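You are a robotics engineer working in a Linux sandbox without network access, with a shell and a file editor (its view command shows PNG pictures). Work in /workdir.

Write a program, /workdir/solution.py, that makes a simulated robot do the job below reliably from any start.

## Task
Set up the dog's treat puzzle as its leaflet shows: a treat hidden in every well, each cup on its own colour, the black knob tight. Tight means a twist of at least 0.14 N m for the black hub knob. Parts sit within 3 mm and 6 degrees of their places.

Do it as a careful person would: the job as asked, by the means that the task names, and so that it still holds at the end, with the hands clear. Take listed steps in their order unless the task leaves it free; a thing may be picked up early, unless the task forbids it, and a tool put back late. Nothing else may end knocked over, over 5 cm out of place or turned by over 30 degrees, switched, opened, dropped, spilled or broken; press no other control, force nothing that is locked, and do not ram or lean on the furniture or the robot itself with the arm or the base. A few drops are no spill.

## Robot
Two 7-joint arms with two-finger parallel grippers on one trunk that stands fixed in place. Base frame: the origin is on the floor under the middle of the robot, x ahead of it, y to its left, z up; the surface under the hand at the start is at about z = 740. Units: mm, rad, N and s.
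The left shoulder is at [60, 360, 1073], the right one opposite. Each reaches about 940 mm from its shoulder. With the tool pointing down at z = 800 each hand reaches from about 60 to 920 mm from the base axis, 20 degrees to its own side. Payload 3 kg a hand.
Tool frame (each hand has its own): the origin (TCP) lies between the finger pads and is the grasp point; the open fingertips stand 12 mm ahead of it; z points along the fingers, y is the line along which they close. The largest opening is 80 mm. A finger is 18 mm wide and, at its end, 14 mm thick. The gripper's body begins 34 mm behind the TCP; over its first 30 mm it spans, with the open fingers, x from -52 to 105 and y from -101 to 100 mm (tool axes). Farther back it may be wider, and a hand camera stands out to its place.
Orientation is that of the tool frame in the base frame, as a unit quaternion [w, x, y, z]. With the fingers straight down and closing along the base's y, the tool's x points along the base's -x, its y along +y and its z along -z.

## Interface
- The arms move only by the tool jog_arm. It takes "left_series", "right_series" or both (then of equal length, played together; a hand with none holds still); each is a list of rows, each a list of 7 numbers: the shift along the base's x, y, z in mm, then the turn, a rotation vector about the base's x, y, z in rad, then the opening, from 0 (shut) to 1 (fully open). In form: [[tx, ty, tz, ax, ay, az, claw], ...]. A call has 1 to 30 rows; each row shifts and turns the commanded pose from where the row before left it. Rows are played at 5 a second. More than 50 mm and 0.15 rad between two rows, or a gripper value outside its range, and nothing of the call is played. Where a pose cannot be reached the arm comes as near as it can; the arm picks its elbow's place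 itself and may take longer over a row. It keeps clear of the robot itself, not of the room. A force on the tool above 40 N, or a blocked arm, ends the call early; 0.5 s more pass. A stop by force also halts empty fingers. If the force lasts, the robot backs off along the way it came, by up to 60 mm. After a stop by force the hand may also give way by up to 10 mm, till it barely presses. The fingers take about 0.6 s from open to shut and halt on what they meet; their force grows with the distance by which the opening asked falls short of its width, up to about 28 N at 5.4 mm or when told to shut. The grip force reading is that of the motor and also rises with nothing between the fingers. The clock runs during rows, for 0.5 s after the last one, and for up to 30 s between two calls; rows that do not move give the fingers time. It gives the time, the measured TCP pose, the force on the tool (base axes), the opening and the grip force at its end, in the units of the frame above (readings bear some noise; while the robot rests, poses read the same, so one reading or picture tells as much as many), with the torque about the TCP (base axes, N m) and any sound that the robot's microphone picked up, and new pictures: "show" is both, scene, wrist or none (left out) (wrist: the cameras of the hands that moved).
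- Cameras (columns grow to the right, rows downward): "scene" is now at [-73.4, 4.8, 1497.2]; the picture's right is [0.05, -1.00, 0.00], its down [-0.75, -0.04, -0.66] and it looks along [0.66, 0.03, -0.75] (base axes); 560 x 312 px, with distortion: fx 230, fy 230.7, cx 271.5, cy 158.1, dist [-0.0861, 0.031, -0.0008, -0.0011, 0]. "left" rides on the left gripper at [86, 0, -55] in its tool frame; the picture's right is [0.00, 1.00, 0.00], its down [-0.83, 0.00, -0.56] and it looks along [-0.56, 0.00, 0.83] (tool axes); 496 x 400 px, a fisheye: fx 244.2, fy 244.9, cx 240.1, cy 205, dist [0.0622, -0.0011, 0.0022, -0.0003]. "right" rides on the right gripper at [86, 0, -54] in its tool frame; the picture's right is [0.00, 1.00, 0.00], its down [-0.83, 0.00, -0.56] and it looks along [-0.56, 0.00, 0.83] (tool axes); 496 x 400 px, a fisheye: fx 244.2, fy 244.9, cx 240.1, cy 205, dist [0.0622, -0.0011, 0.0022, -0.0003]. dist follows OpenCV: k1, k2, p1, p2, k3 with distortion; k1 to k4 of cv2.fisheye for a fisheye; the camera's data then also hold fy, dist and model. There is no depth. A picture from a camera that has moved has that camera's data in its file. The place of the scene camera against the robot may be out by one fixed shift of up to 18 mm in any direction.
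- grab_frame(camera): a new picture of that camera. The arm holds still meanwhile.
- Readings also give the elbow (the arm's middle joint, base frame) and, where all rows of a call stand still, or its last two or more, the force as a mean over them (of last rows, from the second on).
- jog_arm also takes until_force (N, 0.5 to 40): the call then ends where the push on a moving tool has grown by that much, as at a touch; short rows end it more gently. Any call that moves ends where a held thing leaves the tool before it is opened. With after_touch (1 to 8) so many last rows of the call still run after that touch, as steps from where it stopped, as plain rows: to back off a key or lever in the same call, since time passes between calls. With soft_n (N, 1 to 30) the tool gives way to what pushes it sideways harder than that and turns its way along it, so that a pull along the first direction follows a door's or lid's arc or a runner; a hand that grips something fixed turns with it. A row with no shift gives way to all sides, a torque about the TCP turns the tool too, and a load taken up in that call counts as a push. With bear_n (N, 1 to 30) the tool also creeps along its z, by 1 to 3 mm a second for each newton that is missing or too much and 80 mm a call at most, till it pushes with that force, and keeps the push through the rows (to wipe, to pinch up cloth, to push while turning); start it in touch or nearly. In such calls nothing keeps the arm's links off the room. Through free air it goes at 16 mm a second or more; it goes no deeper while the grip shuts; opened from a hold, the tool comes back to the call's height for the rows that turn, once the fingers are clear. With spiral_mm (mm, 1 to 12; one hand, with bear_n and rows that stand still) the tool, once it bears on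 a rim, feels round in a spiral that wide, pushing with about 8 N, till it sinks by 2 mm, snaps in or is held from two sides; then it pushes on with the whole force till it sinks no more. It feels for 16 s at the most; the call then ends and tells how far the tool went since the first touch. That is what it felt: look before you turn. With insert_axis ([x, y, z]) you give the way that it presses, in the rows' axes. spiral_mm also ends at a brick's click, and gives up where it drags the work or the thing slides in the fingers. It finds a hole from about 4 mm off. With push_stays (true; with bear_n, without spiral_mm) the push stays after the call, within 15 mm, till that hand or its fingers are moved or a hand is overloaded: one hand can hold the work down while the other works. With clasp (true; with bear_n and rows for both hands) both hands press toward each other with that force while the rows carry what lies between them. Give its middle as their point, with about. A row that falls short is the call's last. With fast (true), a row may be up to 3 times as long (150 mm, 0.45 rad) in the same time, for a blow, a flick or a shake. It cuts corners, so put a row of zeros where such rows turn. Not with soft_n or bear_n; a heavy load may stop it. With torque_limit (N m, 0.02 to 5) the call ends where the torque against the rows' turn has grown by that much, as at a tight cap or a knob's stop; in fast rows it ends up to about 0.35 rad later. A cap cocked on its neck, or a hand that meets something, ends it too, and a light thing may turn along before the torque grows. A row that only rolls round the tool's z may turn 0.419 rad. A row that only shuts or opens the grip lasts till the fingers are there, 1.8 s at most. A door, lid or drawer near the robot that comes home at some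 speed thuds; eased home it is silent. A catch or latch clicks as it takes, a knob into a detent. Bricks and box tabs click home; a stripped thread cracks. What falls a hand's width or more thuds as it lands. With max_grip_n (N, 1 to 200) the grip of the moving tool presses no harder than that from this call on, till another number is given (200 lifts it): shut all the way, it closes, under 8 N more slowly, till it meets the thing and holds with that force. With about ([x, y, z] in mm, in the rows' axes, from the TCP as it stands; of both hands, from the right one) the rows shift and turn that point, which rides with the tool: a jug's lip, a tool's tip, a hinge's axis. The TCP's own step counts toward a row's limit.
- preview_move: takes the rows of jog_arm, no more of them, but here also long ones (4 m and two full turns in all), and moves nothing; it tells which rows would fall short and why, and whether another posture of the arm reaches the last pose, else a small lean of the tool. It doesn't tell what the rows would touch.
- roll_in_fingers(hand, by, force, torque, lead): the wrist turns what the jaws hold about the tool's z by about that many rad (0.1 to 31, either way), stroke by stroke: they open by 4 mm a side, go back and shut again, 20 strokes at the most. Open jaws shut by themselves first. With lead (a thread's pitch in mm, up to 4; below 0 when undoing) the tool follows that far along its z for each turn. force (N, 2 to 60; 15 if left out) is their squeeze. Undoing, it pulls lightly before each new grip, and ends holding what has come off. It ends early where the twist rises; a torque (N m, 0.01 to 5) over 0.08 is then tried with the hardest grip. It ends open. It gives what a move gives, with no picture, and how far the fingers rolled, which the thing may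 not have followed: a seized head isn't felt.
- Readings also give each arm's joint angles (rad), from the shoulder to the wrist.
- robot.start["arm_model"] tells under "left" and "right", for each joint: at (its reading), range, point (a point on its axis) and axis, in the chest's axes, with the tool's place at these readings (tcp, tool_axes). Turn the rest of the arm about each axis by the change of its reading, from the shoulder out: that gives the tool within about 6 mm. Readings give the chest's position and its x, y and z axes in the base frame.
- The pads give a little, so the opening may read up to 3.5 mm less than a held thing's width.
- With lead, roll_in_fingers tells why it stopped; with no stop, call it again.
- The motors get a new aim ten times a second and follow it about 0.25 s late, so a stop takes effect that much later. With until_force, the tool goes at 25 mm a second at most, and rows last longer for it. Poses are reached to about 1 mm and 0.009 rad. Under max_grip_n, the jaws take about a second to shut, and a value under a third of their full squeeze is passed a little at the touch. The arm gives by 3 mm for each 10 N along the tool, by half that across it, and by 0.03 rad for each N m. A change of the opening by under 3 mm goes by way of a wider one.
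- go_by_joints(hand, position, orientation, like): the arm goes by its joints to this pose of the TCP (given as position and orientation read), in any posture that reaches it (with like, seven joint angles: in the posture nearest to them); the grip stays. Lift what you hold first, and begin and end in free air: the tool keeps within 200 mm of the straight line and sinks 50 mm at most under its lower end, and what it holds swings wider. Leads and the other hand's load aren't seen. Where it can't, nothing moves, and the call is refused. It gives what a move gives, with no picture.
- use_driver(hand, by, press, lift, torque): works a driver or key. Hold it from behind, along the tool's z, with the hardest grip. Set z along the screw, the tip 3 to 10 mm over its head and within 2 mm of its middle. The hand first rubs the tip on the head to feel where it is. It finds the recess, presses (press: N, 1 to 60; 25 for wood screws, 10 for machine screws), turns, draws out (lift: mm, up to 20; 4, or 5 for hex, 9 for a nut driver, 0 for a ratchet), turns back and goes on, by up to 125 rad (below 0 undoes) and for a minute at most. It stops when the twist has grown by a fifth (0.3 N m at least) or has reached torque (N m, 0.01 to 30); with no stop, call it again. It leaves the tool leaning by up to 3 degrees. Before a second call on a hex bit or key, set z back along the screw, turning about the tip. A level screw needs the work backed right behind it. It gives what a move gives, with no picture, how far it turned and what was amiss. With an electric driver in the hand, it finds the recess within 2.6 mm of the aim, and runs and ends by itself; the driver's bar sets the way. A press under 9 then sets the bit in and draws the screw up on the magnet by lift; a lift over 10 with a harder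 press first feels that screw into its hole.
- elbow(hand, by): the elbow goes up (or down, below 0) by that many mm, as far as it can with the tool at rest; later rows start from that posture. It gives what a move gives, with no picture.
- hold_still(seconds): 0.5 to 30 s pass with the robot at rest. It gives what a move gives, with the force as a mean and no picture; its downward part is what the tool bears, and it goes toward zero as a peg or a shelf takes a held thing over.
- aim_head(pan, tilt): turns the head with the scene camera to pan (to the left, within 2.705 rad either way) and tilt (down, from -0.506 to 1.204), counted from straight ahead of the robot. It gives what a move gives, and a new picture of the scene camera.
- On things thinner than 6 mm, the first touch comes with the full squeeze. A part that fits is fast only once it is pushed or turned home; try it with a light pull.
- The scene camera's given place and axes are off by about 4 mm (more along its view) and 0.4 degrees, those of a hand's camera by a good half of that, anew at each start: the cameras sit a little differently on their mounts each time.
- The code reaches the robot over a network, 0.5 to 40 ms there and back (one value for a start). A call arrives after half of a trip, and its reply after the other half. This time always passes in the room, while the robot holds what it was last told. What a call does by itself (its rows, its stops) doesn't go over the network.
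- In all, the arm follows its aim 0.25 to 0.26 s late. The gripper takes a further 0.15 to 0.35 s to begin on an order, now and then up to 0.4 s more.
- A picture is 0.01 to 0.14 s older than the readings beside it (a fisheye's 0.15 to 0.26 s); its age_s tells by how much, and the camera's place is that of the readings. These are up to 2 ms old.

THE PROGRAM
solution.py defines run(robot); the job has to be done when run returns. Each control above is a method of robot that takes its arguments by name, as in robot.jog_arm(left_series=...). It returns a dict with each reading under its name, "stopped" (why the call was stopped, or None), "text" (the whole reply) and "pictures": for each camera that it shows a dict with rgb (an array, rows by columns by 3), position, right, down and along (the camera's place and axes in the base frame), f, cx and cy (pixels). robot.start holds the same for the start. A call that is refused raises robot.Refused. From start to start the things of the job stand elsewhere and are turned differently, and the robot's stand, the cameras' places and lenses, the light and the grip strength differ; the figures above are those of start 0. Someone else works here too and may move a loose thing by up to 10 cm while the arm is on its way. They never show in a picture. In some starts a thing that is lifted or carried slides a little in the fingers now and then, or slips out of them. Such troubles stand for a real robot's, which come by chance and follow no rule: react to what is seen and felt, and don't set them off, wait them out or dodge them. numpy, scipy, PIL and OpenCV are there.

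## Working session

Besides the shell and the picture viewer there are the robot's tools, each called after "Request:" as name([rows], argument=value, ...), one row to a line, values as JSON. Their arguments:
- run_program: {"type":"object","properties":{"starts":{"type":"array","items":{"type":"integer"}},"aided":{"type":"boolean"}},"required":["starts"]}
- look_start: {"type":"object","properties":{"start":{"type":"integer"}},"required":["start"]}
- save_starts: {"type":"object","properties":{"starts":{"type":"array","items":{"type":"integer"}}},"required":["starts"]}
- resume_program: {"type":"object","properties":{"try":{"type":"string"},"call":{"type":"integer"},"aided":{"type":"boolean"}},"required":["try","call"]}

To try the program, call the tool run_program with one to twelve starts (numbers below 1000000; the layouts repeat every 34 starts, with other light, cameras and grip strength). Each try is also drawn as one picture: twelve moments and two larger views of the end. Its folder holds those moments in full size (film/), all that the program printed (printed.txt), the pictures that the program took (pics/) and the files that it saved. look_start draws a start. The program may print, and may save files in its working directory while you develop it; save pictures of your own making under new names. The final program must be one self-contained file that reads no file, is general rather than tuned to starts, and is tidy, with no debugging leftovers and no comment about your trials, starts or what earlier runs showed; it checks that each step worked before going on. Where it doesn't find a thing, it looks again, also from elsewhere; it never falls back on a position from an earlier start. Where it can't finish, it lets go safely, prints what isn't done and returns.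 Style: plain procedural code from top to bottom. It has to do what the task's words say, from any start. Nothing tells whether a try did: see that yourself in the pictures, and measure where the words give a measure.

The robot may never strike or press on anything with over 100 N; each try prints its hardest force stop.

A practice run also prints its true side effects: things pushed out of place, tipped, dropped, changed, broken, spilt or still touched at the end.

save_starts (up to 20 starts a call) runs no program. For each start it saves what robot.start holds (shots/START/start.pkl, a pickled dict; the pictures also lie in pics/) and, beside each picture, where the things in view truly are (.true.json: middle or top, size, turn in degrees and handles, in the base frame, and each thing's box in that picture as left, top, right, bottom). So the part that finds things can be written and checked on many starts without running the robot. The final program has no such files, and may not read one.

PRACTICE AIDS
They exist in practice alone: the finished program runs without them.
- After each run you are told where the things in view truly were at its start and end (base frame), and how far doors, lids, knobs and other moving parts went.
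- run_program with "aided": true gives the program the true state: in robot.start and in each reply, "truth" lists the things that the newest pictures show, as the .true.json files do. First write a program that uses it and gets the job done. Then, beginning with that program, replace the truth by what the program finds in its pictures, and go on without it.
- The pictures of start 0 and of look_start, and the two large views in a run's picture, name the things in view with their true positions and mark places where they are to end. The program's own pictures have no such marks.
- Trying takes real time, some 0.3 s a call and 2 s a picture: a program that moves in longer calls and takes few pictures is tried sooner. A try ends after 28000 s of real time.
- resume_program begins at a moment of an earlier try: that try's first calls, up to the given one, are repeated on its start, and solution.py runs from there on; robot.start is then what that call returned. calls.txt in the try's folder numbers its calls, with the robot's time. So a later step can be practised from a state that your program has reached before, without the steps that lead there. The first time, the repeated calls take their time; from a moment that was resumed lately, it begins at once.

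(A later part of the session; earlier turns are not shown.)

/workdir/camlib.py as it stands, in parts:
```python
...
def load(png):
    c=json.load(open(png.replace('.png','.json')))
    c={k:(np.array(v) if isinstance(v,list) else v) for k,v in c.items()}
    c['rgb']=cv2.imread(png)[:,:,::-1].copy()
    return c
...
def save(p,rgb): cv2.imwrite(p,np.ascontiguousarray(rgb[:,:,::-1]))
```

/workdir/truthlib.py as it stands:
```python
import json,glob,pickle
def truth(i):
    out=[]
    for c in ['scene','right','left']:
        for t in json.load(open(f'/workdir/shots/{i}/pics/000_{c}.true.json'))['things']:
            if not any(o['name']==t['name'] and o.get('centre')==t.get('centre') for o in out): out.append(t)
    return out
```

View /workdir/start0/pics/000_scene.png

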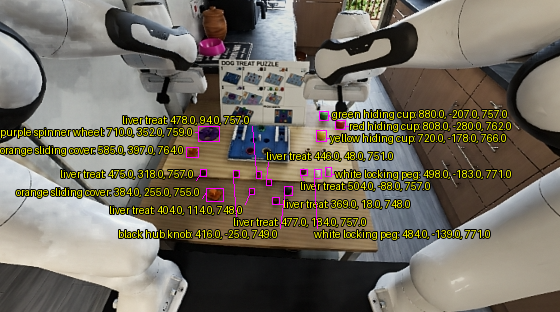

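View /workdir/view/all0.png

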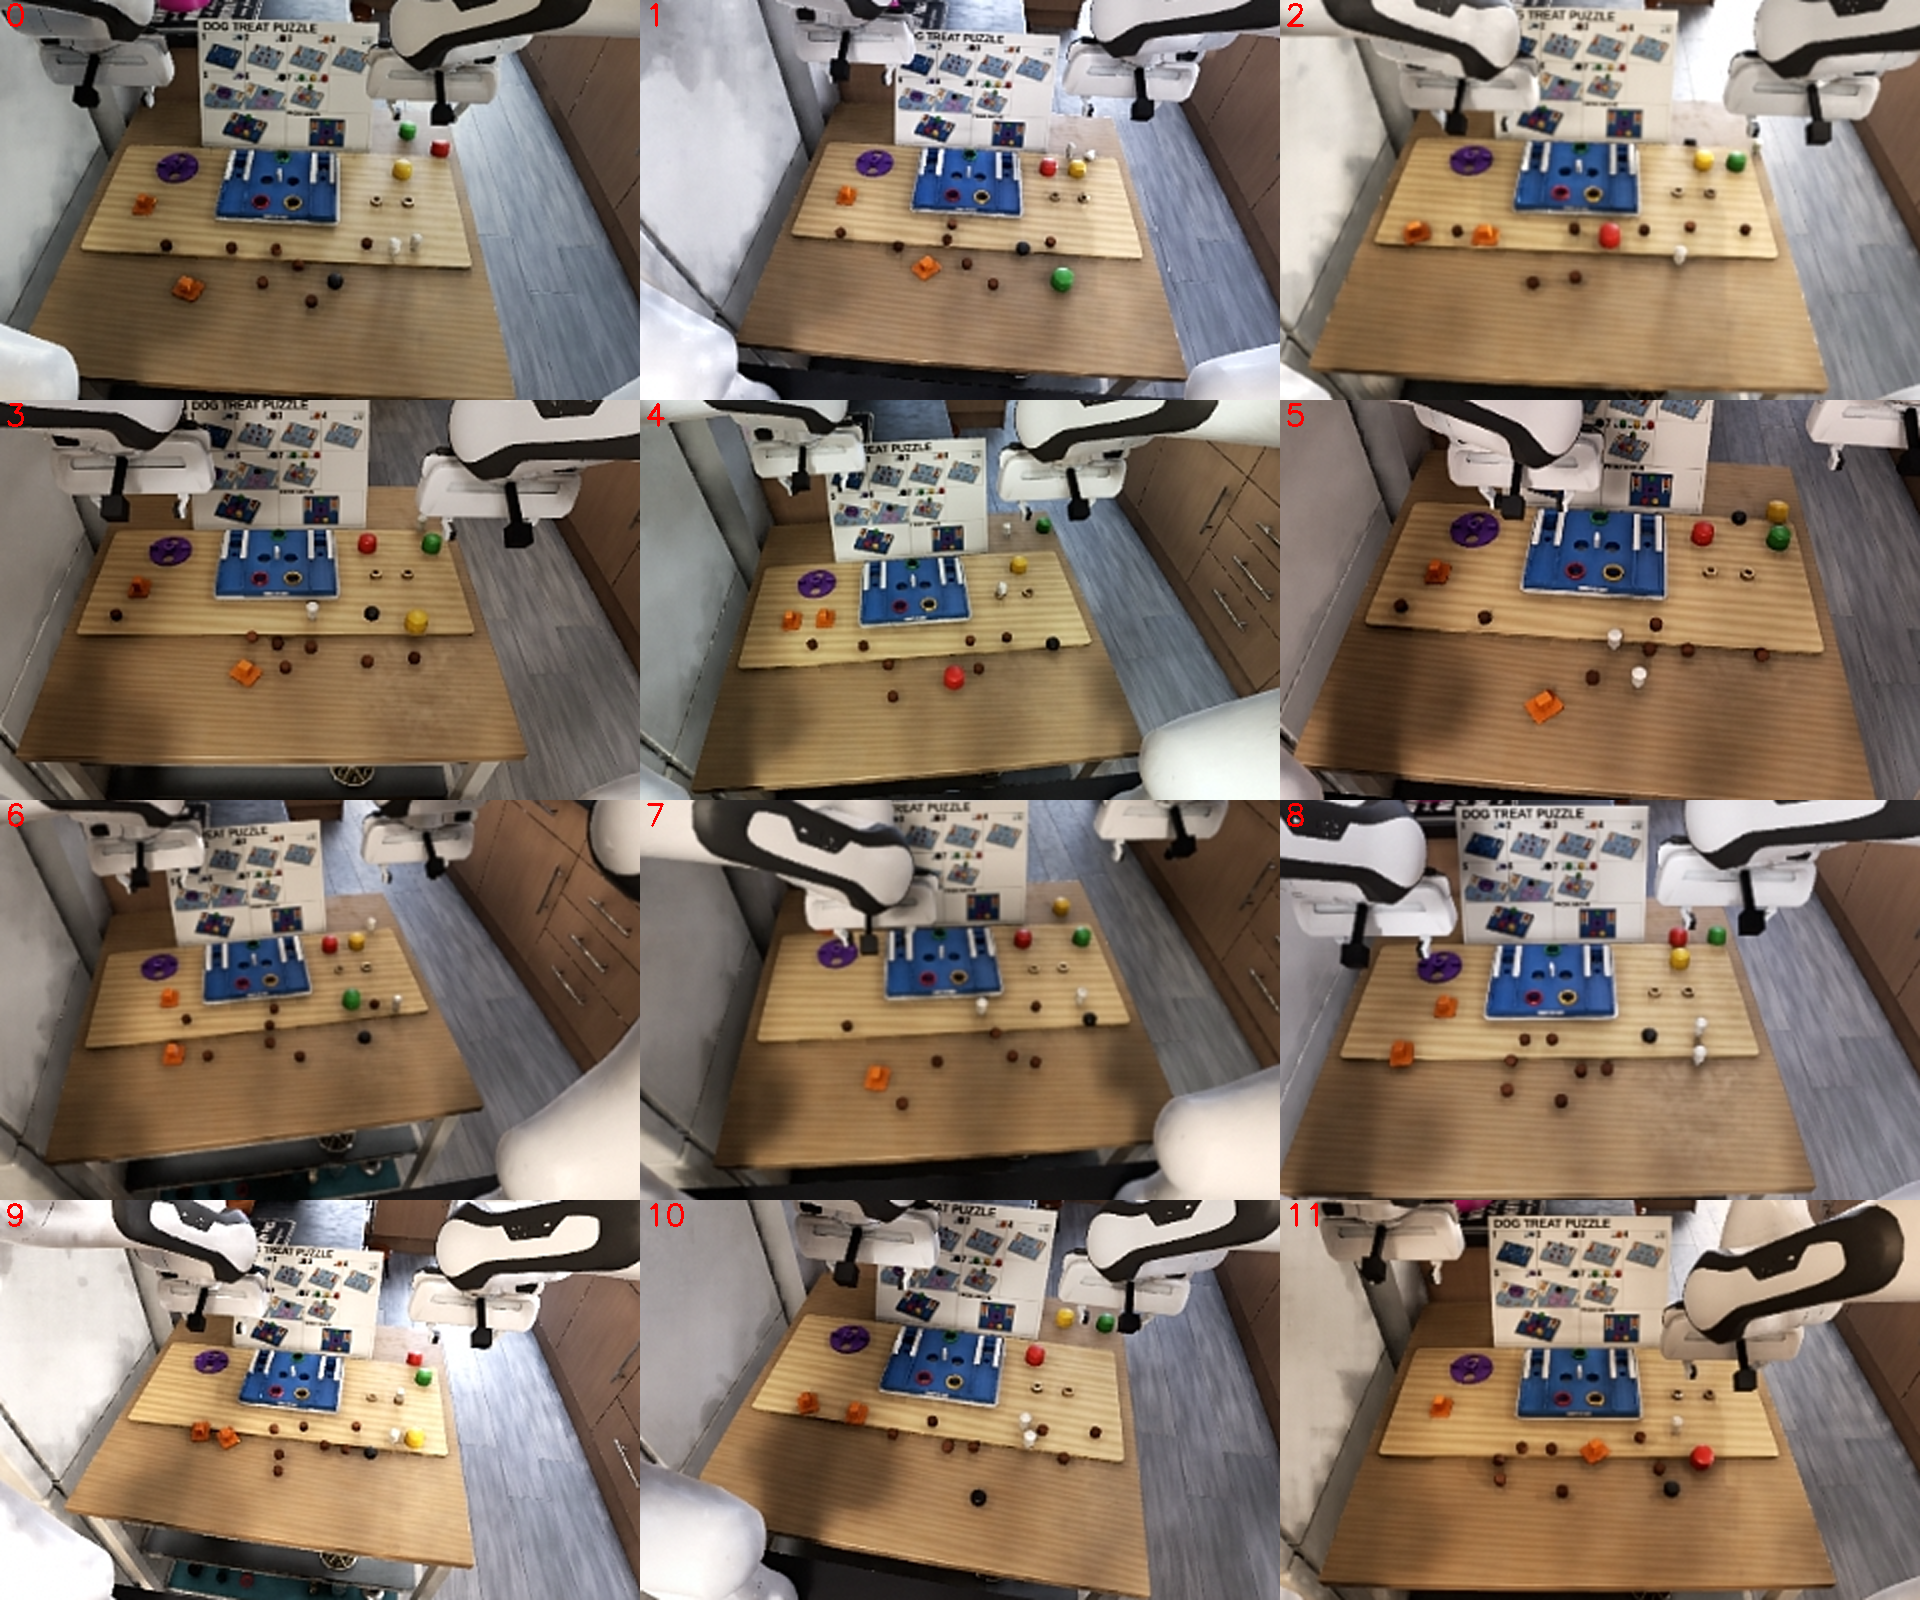

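View /workdir/view/f0.png

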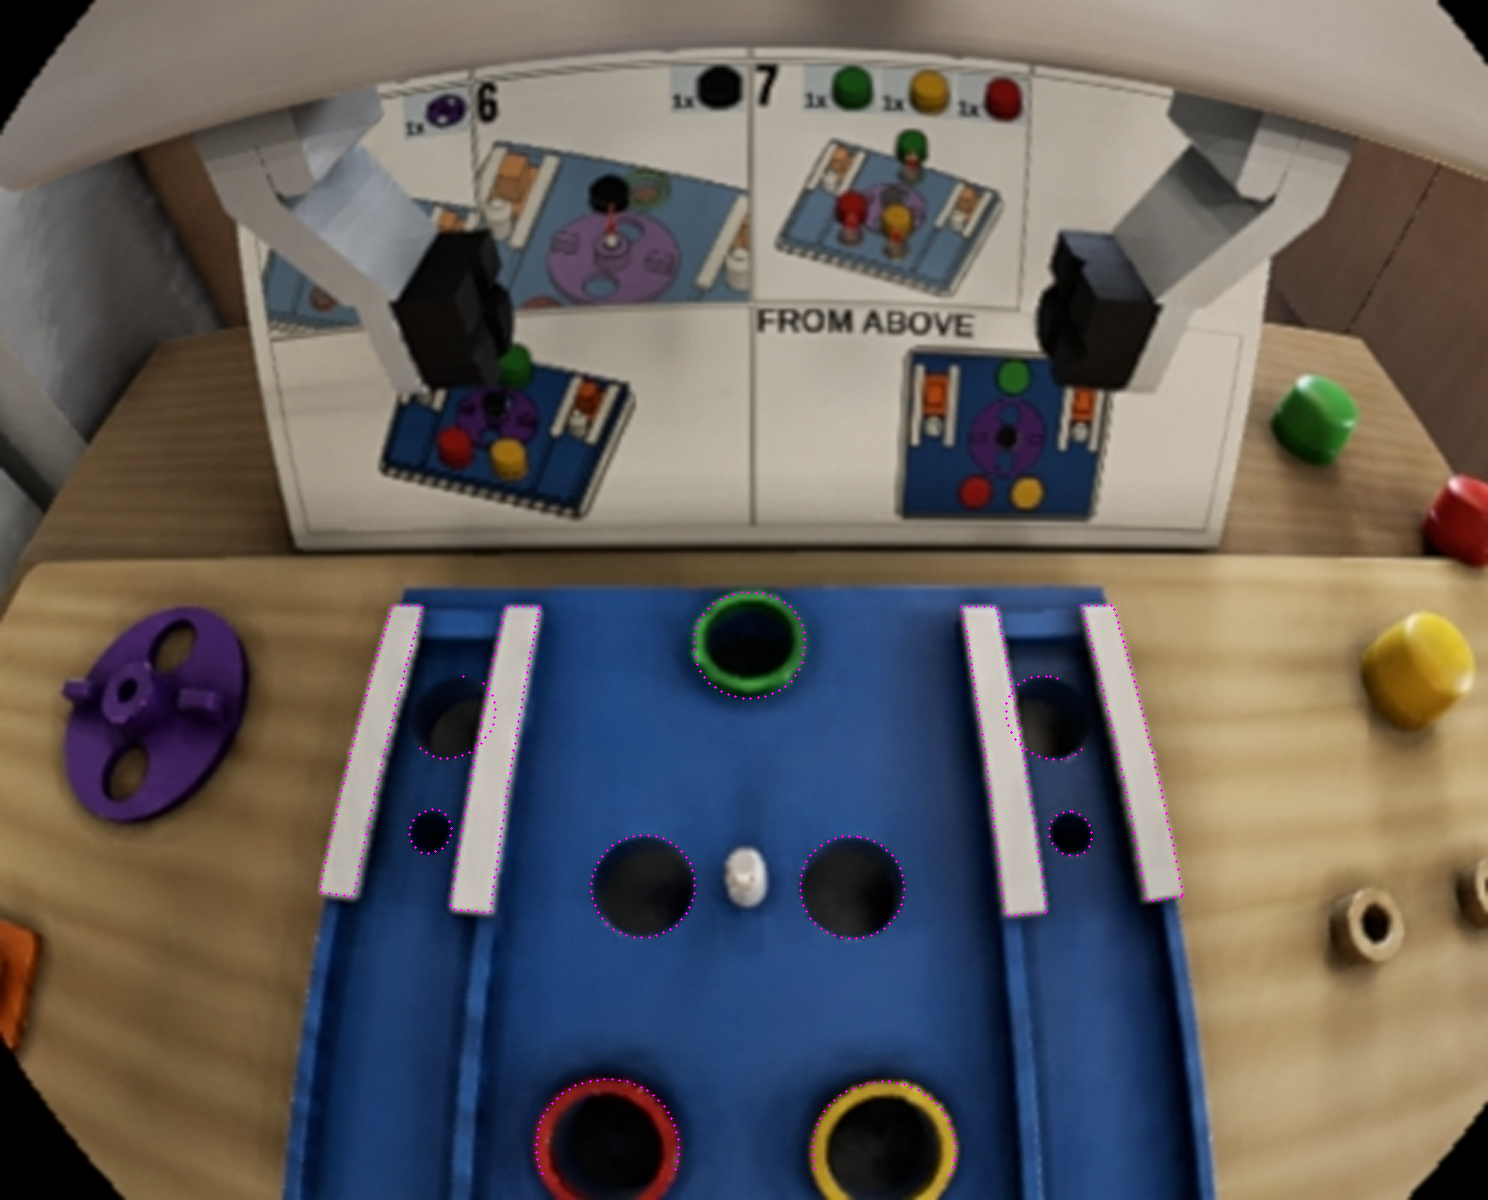

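View /workdir/view/leaf.png

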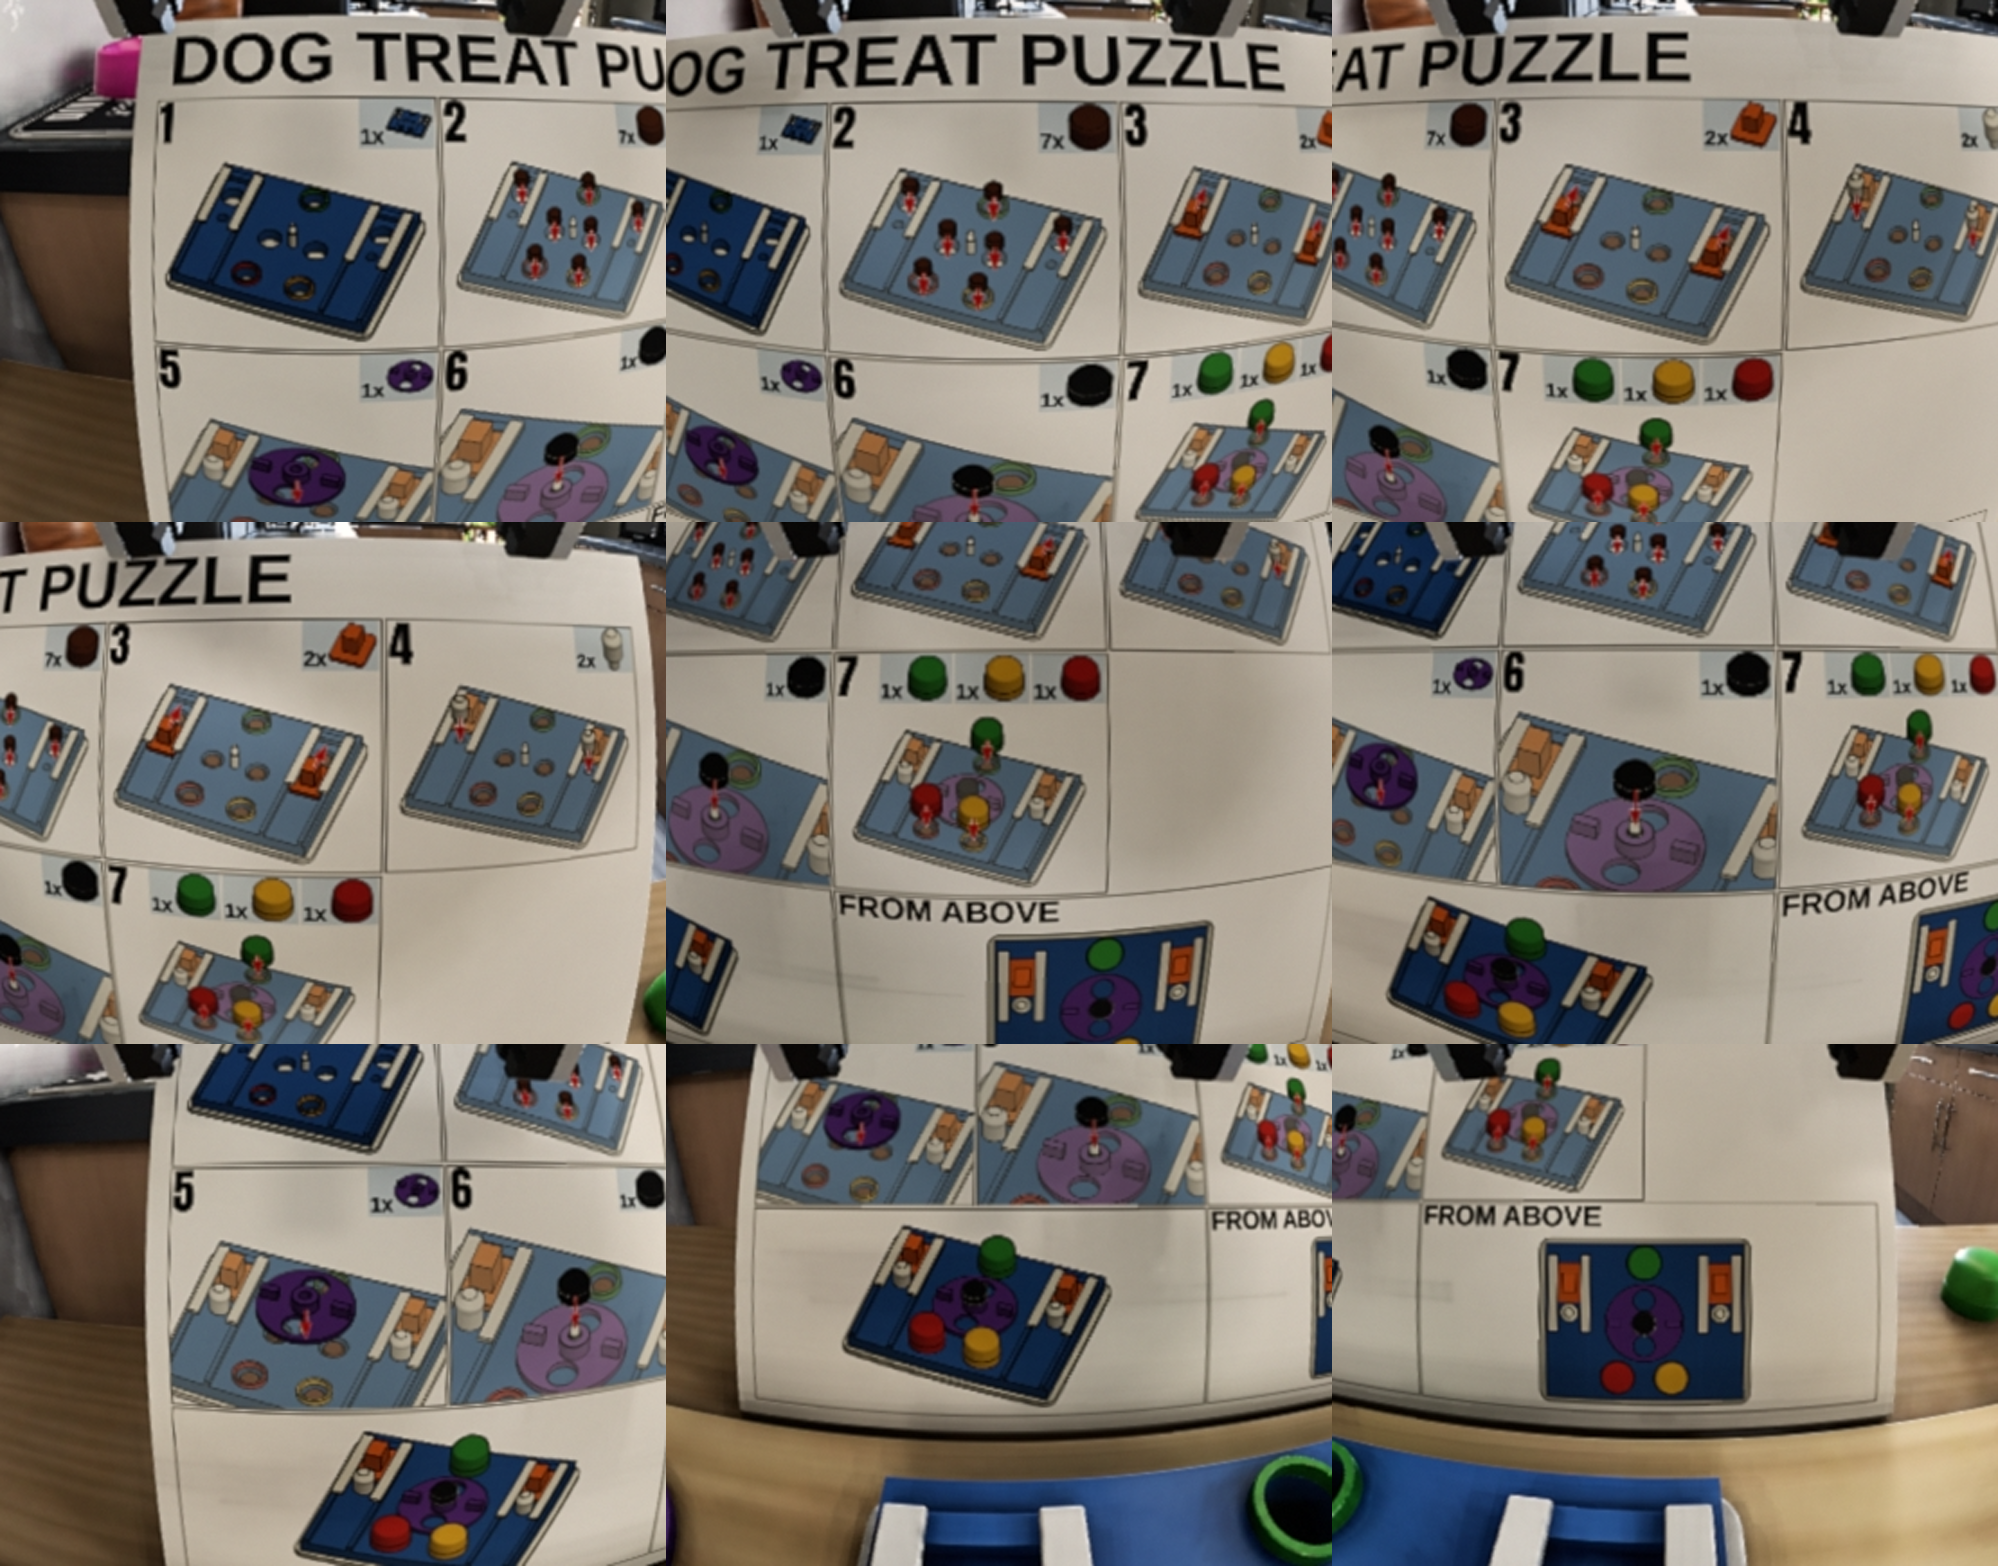

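```bash
cd /workdir; cat shots/0/pics/000_scene.true.json | head -c 5000; echo; cat shots/0/pics/000_right.json; cat x6.py; cat runs/009_start0/printed.txt | tail -60
```

```text
{"time_s": 0.0, "things": [{"name": "liver treat", "centre": [369.0, 18.0, 748.0], "size": [22.0, 22.0, 16.0], "yaw": 26.0, "tilt": 0, "foot_top_z": [740.0, 755.0], "box": [272, 197, 279, 204]}, {"name": "liver treat", "centre": [504.0, -88.0, 757.0], "size": [22.0, 22.0, 16.0], "yaw": -47.0, "tilt": 0, "foot_top_z": [749.0, 764.0], "box": [300, 169, 307, 175]}, {"name": "liver treat", "centre": [446.0, 48.0, 751.0], "size": [22.0, 22.0, 16.0], "yaw": -89.0, "tilt": 90, "foot_top_z": [738.0, 763.0], "box": [266, 179, 271, 185]}, {"name": "liver treat", "centre": [404.0, 114.0, 748.0], "size": [22.0, 22.0, 16.0], "yaw": -31.0, "tilt": 0, "foot_top_z": [740.0, 755.0], "box": [249, 188, 254, 194]}, {"name": "liver treat", "centre": [477.0, 184.0, 757.0], "size": [22.0, 22.0, 16.0], "yaw": -15.0, "tilt": 0, "foot_top_z": [749.0, 764.0], "box": [233, 170, 239, 177]}, {"name": "liver treat", "centre": [475.0, 318.0, 757.0], "size": [22.0, 22.0, 16.0], "yaw": -25.0, "tilt": 0, "foot_top_z": [749.0, 764.0], "box": [200, 169, 206, 176]}, {"name": "liver treat", "centre": [478.0, 94.0, 757.0], "size": [22.0, 22.0, 16.0], "yaw": 144.0, "tilt": 0, "foot_top_z": [749.0, 764.0], "box": [256, 171, 261, 178]}, {"name": "red hiding cup", "centre": [808.0, -280.0, 762.0], "size": [44.0, 44.0, 34.0], "yaw": 22.0, "tilt": 15, "foot_top_z": [738.0, 786.0], "box": [335, 120, 345, 129]}, {"name": "yellow hiding cup", "centre": [720.0, -178.0, 766.0], "size": [44.0, 44.0, 34.0], "yaw": -90.0, "tilt": 0, "foot_top_z": [749.0, 783.0], "box": [316, 130, 326, 141]}, {"name": "green hiding cup", "centre": [880.0, -207.0, 757.0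], "size": [44.0, 44.0, 34.0], "yaw": -149.0, "tilt": 0, "foot_top_z": [740.0, 774.0], "box": [319, 111, 328, 120]}, {"name": "orange sliding cover", "centre": [384.0, 255.0, 755.0], "size": [42.0, 50.0, 30.0], "yaw": 160.0, "tilt": 0, "foot_top_z": [740.0, 770.0], "box": [206, 188, 223, 201]}, {"name": "white locking peg", "centre": [498.0, -183.0, 771.0], "size": [23.0, 23.0, 44.0], "yaw": -158.0, "tilt": 0, "foot_top_z": [749.0, 793.0], "box": [325, 167, 331, 176]}, {"name": "orange sliding cover", "centre": [585.0, 397.0, 764.0], "size": [42.0, 50.0, 30.0], "yaw": -90.0, "tilt": 0, "foot_top_z": [749.0, 779.0], "box": [186, 147, 198, 157]}, {"name": "white locking peg", "centre": [484.0, -139.0, 771.0], "size": [23.0, 23.0, 44.0], "yaw": 2.0, "tilt": 0, "foot_top_z": [749.0, 793.0], "box": [314, 169, 321, 178]}, {"name": "purple spinner wheel", "centre": [710.0, 352.0, 759.0], "size": [98.0, 95.0, 20.0], "yaw": -90.0, "tilt": 0, "foot_top_z": [749.0, 769.0], "box": [198, 126, 219, 141]}, {"name": "black hub knob", "centre": [416.0, -25.0, 749.0], "size": [30.0, 30.0, 17.0], "yaw": 2.0, "tilt": 0, "foot_top_z": [740.0, 757.0], "box": [284, 186, 292, 195]}]}
{"position": [471.7, -156.0, 1092.9], "right": [0.0007, 1.0, -0.0008], "down": [0.8271, -0.0001, 0.5621], "along": [0.5621, -0.001, -0.8271], "f": 244.2, "cx": 240.1, "cy": 205.0, "fy": 244.9, "dist": [0.0622, -0.0011, 0.0022, -0.0003], "model": "fisheye", "age_s": 0.249}def P(tag,h): print('  ',tag,brief(h),extra_text())
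def held(h): return S['r'][h+'_grip_width']>5
def bring(h,name,xy,dz,w,Rf,p,R):
    for k in range(3):
        S['eye']=h
        move(h,[xy[0],xy[1],870],ori(),g=w/80,quiet=True,extra=1); t=truth(name,np.array(xy)); xy=t['centre'][:2]
        t=fetch(h,name,xy,dz,w,Rf(t))
        move(h,[p[0],p[1],865],R,quiet=True); move(h,p,R,tol=.6)
        if held(h):
            t=truth(name,p); return np.array(t['centre'])-pose(h)[0]
        print('LOST'); xy=(np.array(xy)*2+p[:2])/3
    raise SystemExit
def runA(robot):
    move('right',[450,-300,1000],quiet=True)
    h='left'
    bring(h,'wheel',[710,352],10,44,lambda t:ori(t['yaw']+45),B+[0,0,57],ori(-45))
    jog(h,[0,0,-42],step=2,until_force=5); P('down',h)
    grip(h,40); jog(h,[0,0,70],extra=1); truth('wheel',B)
    move('left',[450,350,1000],ori(),quiet=True)
    h='right'
    o=bring(h,'knob',[416,-25],7,46,lambda t:ori(0),B+[0,0,58],ori(60)); print(o)
    jog(h,[0,0,-25],step=1.5,until_force=4); P('down',h); truth('knob',B)
    for k in range(3):
        jog(h,rv=[0,0,-.8],n=4,bear_n=5,torque_limit=.1); P('turn',h)
    truth('knob',B)
    for k in range(3):
        r=note(robot.roll_in_fingers(hand=h,by=9,force=20,torque=.2,lead=1.5)); P('roll',h); truth('knob',B); truth('wheel',B)
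        if k==0: print({k:v for k,v in r.items() if not k.startswith(('left','text','pic','truth'))})
    S[h]=.55; jog(h,[0,0,60],extra=1); truth('knob',B)
    o=bring(h,'yellow',[720,-178],14,62,lambda t:ori(90),B+[-70,-34,44],ori(90))
    jog(h,[0,0,-18],step=2,until_force=5); P('down',h); grip(h,56); jog(h,[0,0,60],extra=1); truth('yellow',B)
    view(h,[690,102,920],ori())
def runB(robot):
    h='right'
    move('left',[450,400,1000],quiet=True)
    for R in (ori(0,-60),ori(0,-75),ori(0,40),ori(0,0,35)):
        move(h,[400,-200,860],R,quiet=True); z=800 if R.apply([1,0,0])[2]>0 else 830
        move(h,[400,-200,z],R,quiet=True); jog(h,[0,0,745-z],step=5,until_force=3); P('touch',h); jog(h,[0,0,60])
    move('right',[450,-300,1000],ori(),quiet=True)
    h='left'
    o=bring(h,'cover',[585,397],11,40,lambda t:ori((t['yaw']+90+90)%180-90),B+[-45,95+1.5,38],ori(0))
    jog(h,[0,0,-16],step=2,until_force=3); P('down',h)
    jog(h,[0,0,.6]); P('ease',h)
    for k in range(2):
        r=jog(h,[52,0,0],step=5,until_force=3); P('slide',h)
        if r['stopped']: break
    truth('cover',B+[50,95,0]); grip(h,30); jog(h,[0,0,70],extra=1); truth('cover',B+[50,95,0]); truth('base',B)
    move('left',[450,350,1000],ori(),quiet=True)
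    h='right'
    o=bring(h,'peg',[484,-139],14,36,lambda t:ori(0),B+[12+2,-95,40],ori(0))
    jog(h,[0,0,-24],step=2,until_force=4); P('down',h)
    if pose(h)[0][2]>B[2]+26:
        jog(h,extra=3,bear_n=6,spiral_mm=4); P('spiral',h)
    grip(h,34); jog(h,[0,0,70],extra=1); truth('peg',B); truth('base',B)
def run(robot):
    begin(robot)
    (runA if robot.start['left_position'][0]>500 else runB)(robot)
   TRUE purple spinner wheel [710.0, 352.0, 759.0] -90.0 0
   TRUE purple spinner wheel [710.0, 352.0, 759.0] -90.0 0
l -> [710. 352. 769.] [1.2, 0.5] t=8.3 p=[710.4, 352.2, 769.3] rv=[  0.   -0.1 -45.2] F=[-0.2, 0.6, 0.1] Tz=0.02 w=43.7 
   grip 0 t=9.9 p=[710.5, 352.1, 769.1] rv=[  0.   -0.1 -45.2] F=[-0.4, -0.1, 1.2] Tz=-0.01 w=26.3 
   TRUE purple spinner wheel [711.0, 352.0, 759.0] -90.0 0
   TRUE purple spinner wheel [711.0, 352.0, 854.0] -90.0 0
   lifted t=11.3 p=[710.9, 352.2, 864.5] rv=[  0.   -0.1 -45.2] F=[0.0, 0.2, 0.0] Tz=0.01 w=26.4
l -> [655. 102. 832.] [0.9, 0.8, 0.7, 0.6] t=16.2 p=[654.9, 101.6, 831.6] rv=[  0.2   0.1 -45. ] F=[-0.1, 0.2, -1.1] Tz=0.0 w=26.4 
   TRUE purple spinner wheel [655.0, 102.0, 821.0] -90.0 0
   down t=20.8 p=[655.8, 102.0, 796.1] rv=[  0.1   0.  -45. ] F=[-0.4, -0.4, 0.0] Tz=-0.02 w=26.4 stopped in row 20 (left hand): TOUCH
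   grip 40 t=22.0 p=[655.8, 102.0, 796.1] rv=[  0.    0.  -44.7] F=[1.0, 0.2, 0.5] Tz=-0.01 w=40.3 
   TRUE purple spinner wheel [655.0, 101.0, 786.0] -89.0 0
   TRUE black hub knob [416.0, -25.0, 749.0] 2.0 0
   TRUE black hub knob [416.0, -25.0, 749.0] 2.0 0
r -> [416. -25. 756.] [0.9, 1.3, 0.3] t=33.0 p=[416.1, -25.1, 755.7] rv=[0. 0. 0.] F=[0.2, -0.2, 0.1] Tz=0.02 w=46.3 
   grip 0 t=34.4 p=[416.2, -25.0, 756.8] rv=[0. 0. 0.] F=[0.1, 0.5, 2.0] Tz=-0.01 w=29.0 
   TRUE black hub knob [416.0, -25.0, 749.0] 2.0 0
   TRUE black hub knob [414.0, -25.0, 857.0] 2.0 0
   lifted t=35.8 p=[414.3, -25.4, 865.2] rv=[0. 0. 0.] F=[0.0, -0.2, 0.5] Tz=-0.01 w=29.0
r -> [655. 102. 833.] [1.8, 0.6, 0.8, 0.7, 1.2, 1.2, 0.8, 0.7] t=44.9 p=[655.4, 101.9, 832.4] rv=[ 0.1 -0.1 59.7] F=[0.2, -0.1, 0.4] Tz=-0.01 w=29.0 
   TRUE black hub knob [655.0, 102.0, 824.0] 62.0 0
[-0.4  0.1 -8.4]
   down t=47.4 p=[655.6, 102.4, 821.6] rv=[ 0.1 -0.2 59.7] F=[0.6, 0.3, -0.4] Tz=-0.01 w=29.0 stopped in row 10 (right hand): TOUCH
   TRUE black hub knob [655.0, 102.0, 813.0] 62.0 0
   turn t=48.8 p=[655.9, 102.0, 821.5] rv=[-0.1  0.1 13.9] F=[-2.3, -3.2, 4.1] Tz=0.04 w=29.0 
   turn t=50.1 p=[655.7, 101.2, 821.1] rv=[ -0.1  -0.1 -31.9] F=[-2.0, -3.2, 4.5] Tz=0.01 w=29.0 
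   turn t=51.5 p=[655.3, 100.9, 821.0] rv=[ -0.1   0.  -77.7] F=[-6.3, -6.1, 7.7] Tz=-0.04 w=29.0 
   TRUE black hub knob [655.0, 102.0, 813.0] -75.0 0
   roll t=92.6 p=[655.5, 101.9, 818.9] rv=[ -0.7  -0.1 -54. ] F=[0.7, 0.1, 0.4] Tz=0.0 w=45.5 fingers rolled: 9.006 / strokes: 4
   TRUE black hub knob [655.0, 102.0, 811.0] 130.0 0
   TRUE purple spinner wheel [656.0, 101.0, 786.0] -89.0 0
{'stopped': None, 'time': 92.6, 'right_position': [655.5, 101.9, 818.9], 'right_orientation': [0.001, 0.454, 0.891, -0.006], 'right_ft_force': [0.7, 0.1, 0.4], 'right_mean force': [-0.28, -0.02, 0.1], 'right_wrist_torque': [0.01, -0.03, 0.0], 'right_grip_width': 45.5, 'right_finger_force': 0.0, 'right_joint angles': [0.726, 0.974, -0.094, 1.22, 0.087, 0.962, 1.564], 'right_elbow': [294.6, -162.7, 1183.7], 'chest position': [-0.1, -0.0, 1072.9], 'chest axes': [[1.0, 0.0, 0.0], [0.0, 1.0, 0.0], [0.0, 0.0, 1.0]], 'head pan, tilt': [0.052, 0.853], 'fingers rolled': 9.006, 'strokes': 4}
   roll t=135.4 p=[655.8, 101.8, 816.9] rv=[ -0.8   0.3 -29.8] F=[0.1, -0.6, -0.3] Tz=0.01 w=45.4 fingers rolled: 9.006 / strokes: 4
   TRUE black hub knob [655.0, 102.0, 809.0] -23.0 0
   TRUE purple spinner wheel [656.0, 101.0, 786.0] -89.0 0
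   roll t=175.7 p=[655.0, 101.7, 815.7] rv=[-1.1  0.6 -5.8] F=[0.7, -0.4, 0.1] Tz=-0.01 w=45.6 fingers rolled: 9.006 / strokes: 4
   TRUE black hub knob [655.0, 102.0, 808.0] -173.0 0
   TRUE purple spinner wheel [656.0, 101.0, 786.0] -89.0 0
   TRUE black hub knob [655.0, 102.0, 808.0] -173.0 0
   TRUE yellow hiding cup [720.0, -178.0, 766.0] -90.0 0
   TRUE yellow hiding cup [720.0, -178.0, 766.0] -90.0 0
r -> [ 720. -178.  780.] [0.6] t=184.8 p=[720.2, -178.2, 780.5] rv=[-0.1 -0.1 89.6] F=[0.1, 0.4, -0.2] Tz=0.03 w=61.7 
   grip 0 t=186.5 p=[720.1, -178.2, 780.3] rv=[-0.1 -0.1 89.6] F=[-0.1, -0.6, -0.7] Tz=0.0 w=40.2 
   TRUE yellow hiding cup [720.0, -178.0, 766.0] -90.0 0
   TRUE yellow hiding cup [720.0, -179.0, 851.0] -90.0 0
   lifted t=187.7 p=[720.5, -178.8, 865.1] rv=[-0.1 -0.1 89.6] F=[0.2, -0.1, -0.5] Tz=0.03 w=39.8
r -> [585.  68. 819.] [2.1, 1.5, 0.6] t=192.1 p=[584.6, 67.6, 818.9] rv=[ 0.1 -0.3 90.2] F=[0.2, 0.8, 0.7] Tz=0.01 w=39.8 
   TRUE yellow hiding cup [585.0, 68.0, 805.0] -89.0 0
   down t=194.5 p=[584.4, 67.8, 807.4] rv=[ 0.1 -0.3 90.2] F=[0.2, 0.4, 0.2] Tz=-0.03 w=39.8 stopped in row 9 (right hand): TOUCH
   grip 56 t=195.6 p=[584.3, 67.8, 807.4] rv=[ 0.1 -0.3 90.3] F=[-0.3, -0.3, 1.0] Tz=0.01 w=55.9 
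   TRUE yellow hiding cup [584.0, 68.0, 793.0] -89.0 0
```

```bash
cd /workdir; cat > lay.py <<'E'
from truthlib import *
import numpy as np
def base(i):
    T=truth(i)
    for t in T:
        if 'base' in t['name']: return np.array(t['centre'][:2])
    w=[t for t in T if 'wheel' in t['name']]
    return np.array(w[0]['centre'][:2])-[55,250] if w else None
if __name__=='__main__':
  for i in range(34):
    T=truth(i); b=base(i); s=f"{i} n={len(T)} b={b} "
    for t in T:
        c=np.array(t['centre']); r=c[:2]-b
        d=np.hypot(c[0]-60,c[1]+360*(1 if r[1]<0 else -1))
        if r[0]>90 or t['tilt']>3 or d>760: s+=f"| {t['name'].split()[-1]} {r[0]:.0f},{r[1]:.0f} t{t['tilt']}"+(f" d{d:.0f}" if d>760 else '')
    print(s)
E
python3 lay.py; python3 -c "
import pickle;s=pickle.load(open('shots/0/start.pkl','rb'));print(s.keys());print(s['arm_model'])"
```

```text
0 n=16 b=[655. 102.] | treat -209,-54 t90| cup 153,-382 t15| cup 225,-309 t0 d834
1 n=16 b=[655.   2.] | treat -208,145 t90| peg 128,-268 t0| peg 127,-325 t87
2 n=16 b=[705.  52.] | peg 123,-415 t0 d768| knob 140,-259 t36 d800
3 n=16 b=[755.  52.] | treat -205,44 t34| cup 65,-205 t0 d788| cup 65,-355 t0 d762| peg 130,-340 t0 d828
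4 n=16 b=[655.   2.] | treat -213,65 t90| cup 242,-395 t0 d838| peg 218,-278 t0 d817
5 n=16 b=[655.  52.] | treat -209,-166 t90| treat -209,-289 t53| cup 149,-365 t17| knob 128,-285 t0
6 n=16 b=[755.   2.] | cup 65,-205 t0 d776| cup 65,-280 t0 d764| peg 123,-333 t0 d819
7 n=16 b=[655. -48.] | treat -206,-100 t32| cup 197,-336 t0 d792| cover 150,286 t13
8 n=16 b=[705.  52.] | treat -205,71 t34| cup 145,-288 t20 d800| cup 151,-381 t16 d797
9 n=16 b=[755. 152.] | treat -208,-108 t90| cup 148,-334 t18 d862| cup 65,-355 t0 d776| cover -218,126 t10| cover -210,197 t13
10 n=16 b=[655. 152.] | treat -211,72 t90| treat -213,-96 t90| cup 232,-277 t0 d860| cup 231,-381 t0 d836
11 n=16 b=[705.   2.] | treat -208,154 t90| cup -208,-239 t17| cup 149,-354 t17 d794| cup 145,-250 t20 d798| peg 141,-419 t0 d788
12 n=16 b=[705.   2.] | cup 195,-308 t0 d842| cover -202,265 t22
13 n=16 b=[705.   2.] | cup 151,-364 t15 d796| cup 153,-290 t14 d801| cover -219,85 t10
14 n=16 b=[705.  52.] | treat 151,260 t90 d797| cup 145,-372 t20 d791| cover -217,169 t11| cover -202,270 t17| peg 166,-262 t87 d825| knob -205,-122 t26
15 n=16 b=[447. -37.] | treat 111,-77 t0| treat 126,-180 t0| cup 323,-66 t0| cup 474,-171 t0 d874| cup 407,-127 t17 d818| peg 228,-76 t0| cover 188,434 t0| wheel 55,250 t9| knob 53,-74 t25
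16 n=16 b=[655.  52.] | cup 150,-319 t16
17 n=16 b=[655.   2.] | cup 152,-271 t15| cup 133,-335 t0
18 n=16 b=[655.  52.] | cup 150,-337 t16| cover -212,261 t12| peg 138,-418 t0
19 n=16 b=[755.  52.] | treat -216,67 t90| treat -215,-104 t90| cup 150,-360 t16 d847| cup 65,-355 t0 d762
20 n=16 b=[655.  52.] | cup 150,-344 t17| cover -206,152 t14
21 n=16 b=[755. 102.] | treat -209,-119 t51| cup 65,-280 t0 d781| cup 129,-345 t0 d832
22 n=16 b=[655. -48.] | treat -212,45 t90| cup 163,-298 t0| peg -238,-38 t87
23 n=16 b=[655. -48.] | cup 237,-302 t0 d832
24 n=16 b=[655.   2.] | treat -209,-97 t90| cup 224,-296 t0 d822| cover -212,207 t12| peg 161,-281 t0 d760
25 n=16 b=[705. -48.] | cup 191,-267 t0 d837| cover -203,262 t16
26 n=16 b=[705. 152.] | cup 130,-362 t0 d789| peg 142,-299 t0 d815
27 n=16 b=[705. 102.] | treat -207,40 t90| cup 152,-332 t15 d808| peg 172,-258 t0 d842
28 n=16 b=[755. 102.] | cup 65,-205 t0 d802| cup 151,-299 t16 d862| cup 65,-355 t0 d767| cover -220,252 t11| knob -205,-154 t25
29 n=16 b=[705. 152.] | cup 65,-205 t0 d774| cover -210,109 t12
30 n=16 b=[705.   2.] | cup 154,-373 t14 d799| peg 165,-289 t0 d813
31 n=16 b=[655.  52.] | cover 190,268 t0 d786| peg 149,-306 t0
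32 n=16 b=[705.   2.] | treat -208,247 t90| treat -205,65 t34| treat -205,-39 t34| peg 222,-367 t0 d867
33 n=16 b=[705. -48.] | cover -219,176 t10| peg 248,-259 t0 d895| cover -211,258 t13| peg 133,-366 t0 d780
dict_keys(['stopped', 'text', 'time', 'left_position', 'left_orientation', 'left_ft_force', 'left_wrist_torque', 'left_grip_width', 'left_finger_force', 'left_joint angles', 'left_elbow', 'right_position', 'right_orientation', 'right_ft_force', 'right_wrist_torque', 'right_grip_width', 'right_finger_force', 'right_joint angles', 'right_elbow', 'chest position', 'chest axes', 'head pan, tilt', 'pictures', 'arm_model'])
{'left': {'at': [0.04294, -0.14294, -0.02548, 2.28167, -0.00436, 1.00269, 0.01972], 'range': [[-2.86234, 2.86234], [-1.72788, 1.72788], [-2.86234, 2.86234], [0.10472, 3.03687], [-2.86234, 2.86234], [-0.57596, 3.12414], [-3.64774, 2.07694]], 'point': [[60.0, 360.0, 0.0], [60.0, 360.0, 0.0], [15.0, 361.9, 312.8], [96.7, 360.5, 324.5], [464.7, 353.6, 187.5], [464.7, 353.6, 187.5], [552.7, 351.8, 80.5]], 'axis': [[0.0, 0.0, -1.0], [0.0429, 0.9991, 0.0], [0.1424, -0.0061, -0.9898], [0.0176, 0.9998, -0.0036], [-0.8428, 0.0168, 0.5379], [0.0199, 0.9998, 0.0], [-0.0001, 0.0, 1.0]], 'slides': [False, False, False, False, False, False, False], 'tcp': [552.7, 351.8, -19.5], 'tool_axes': [[-1.0, 0.0002, -0.0001], [0.0002, 1.0, 0.0], [0.0001, 0.0, -1.0]]}, 'right': {'at': [0.318, 0.00192, 0.07173, 2.15339, -0.00017, 0.98646, 0.39008], 'range': [[-2.86234, 2.86234], [-1.72788, 1.72788], [-2.86234, 2.86234], [0.10472, 3.03687], [-2.86234, 2.86234], [-0.57596, 3.12414], [-3.64774, 2.07694]], 'point': [[60.0, -360.0, 0.0], [60.0, -360.0, 0.0], [60.6, -359.8, 316.0], [136.9, -328.5, 315.8], [475.2, -189.5, 172.8], [475.2, -189.5, 172.8], [556.6, -156.0, 65.8]], 'axis':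 [[0.0, 0.0, 1.0], [-0.3127, 0.9499, 0.0], [0.0019, 0.0006, 1.0], [-0.3799, 0.925, 0.0001], [0.7714, 0.3169, -0.5518], [-0.38, 0.925, 0.0], [-0.0001, -0.0001, -1.0]], 'slides': [False, False, False, False, False, False, False], 'tcp': [556.6, -156.1, -34.2], 'tool_axes': [[-1.0, 0.0002, 0.0001], [0.0002, 1.0, -0.0001], [-0.0001, -0.0001, -1.0]]}}
```

```bash
cd /workdir; cat > m1.py <<'E'
from camlib import *
import sys
ids=[int(a) for a in sys.argv[2:]]
rows=[]
for i in ids:
    rows.append(np.hstack([load(f'shots/{i}/pics/000_{h}.png')['rgb'][::-1,::-1] for h in ('left','right')]))
im=np.hstack([np.vstack(rows[:len(rows)//2]),np.vstack(rows[len(rows)//2:])])
save(sys.argv[1],im)
E
python3 m1.py view/a.png 33 9 15 14 2 7 22 27
```

```text
(no output)
```

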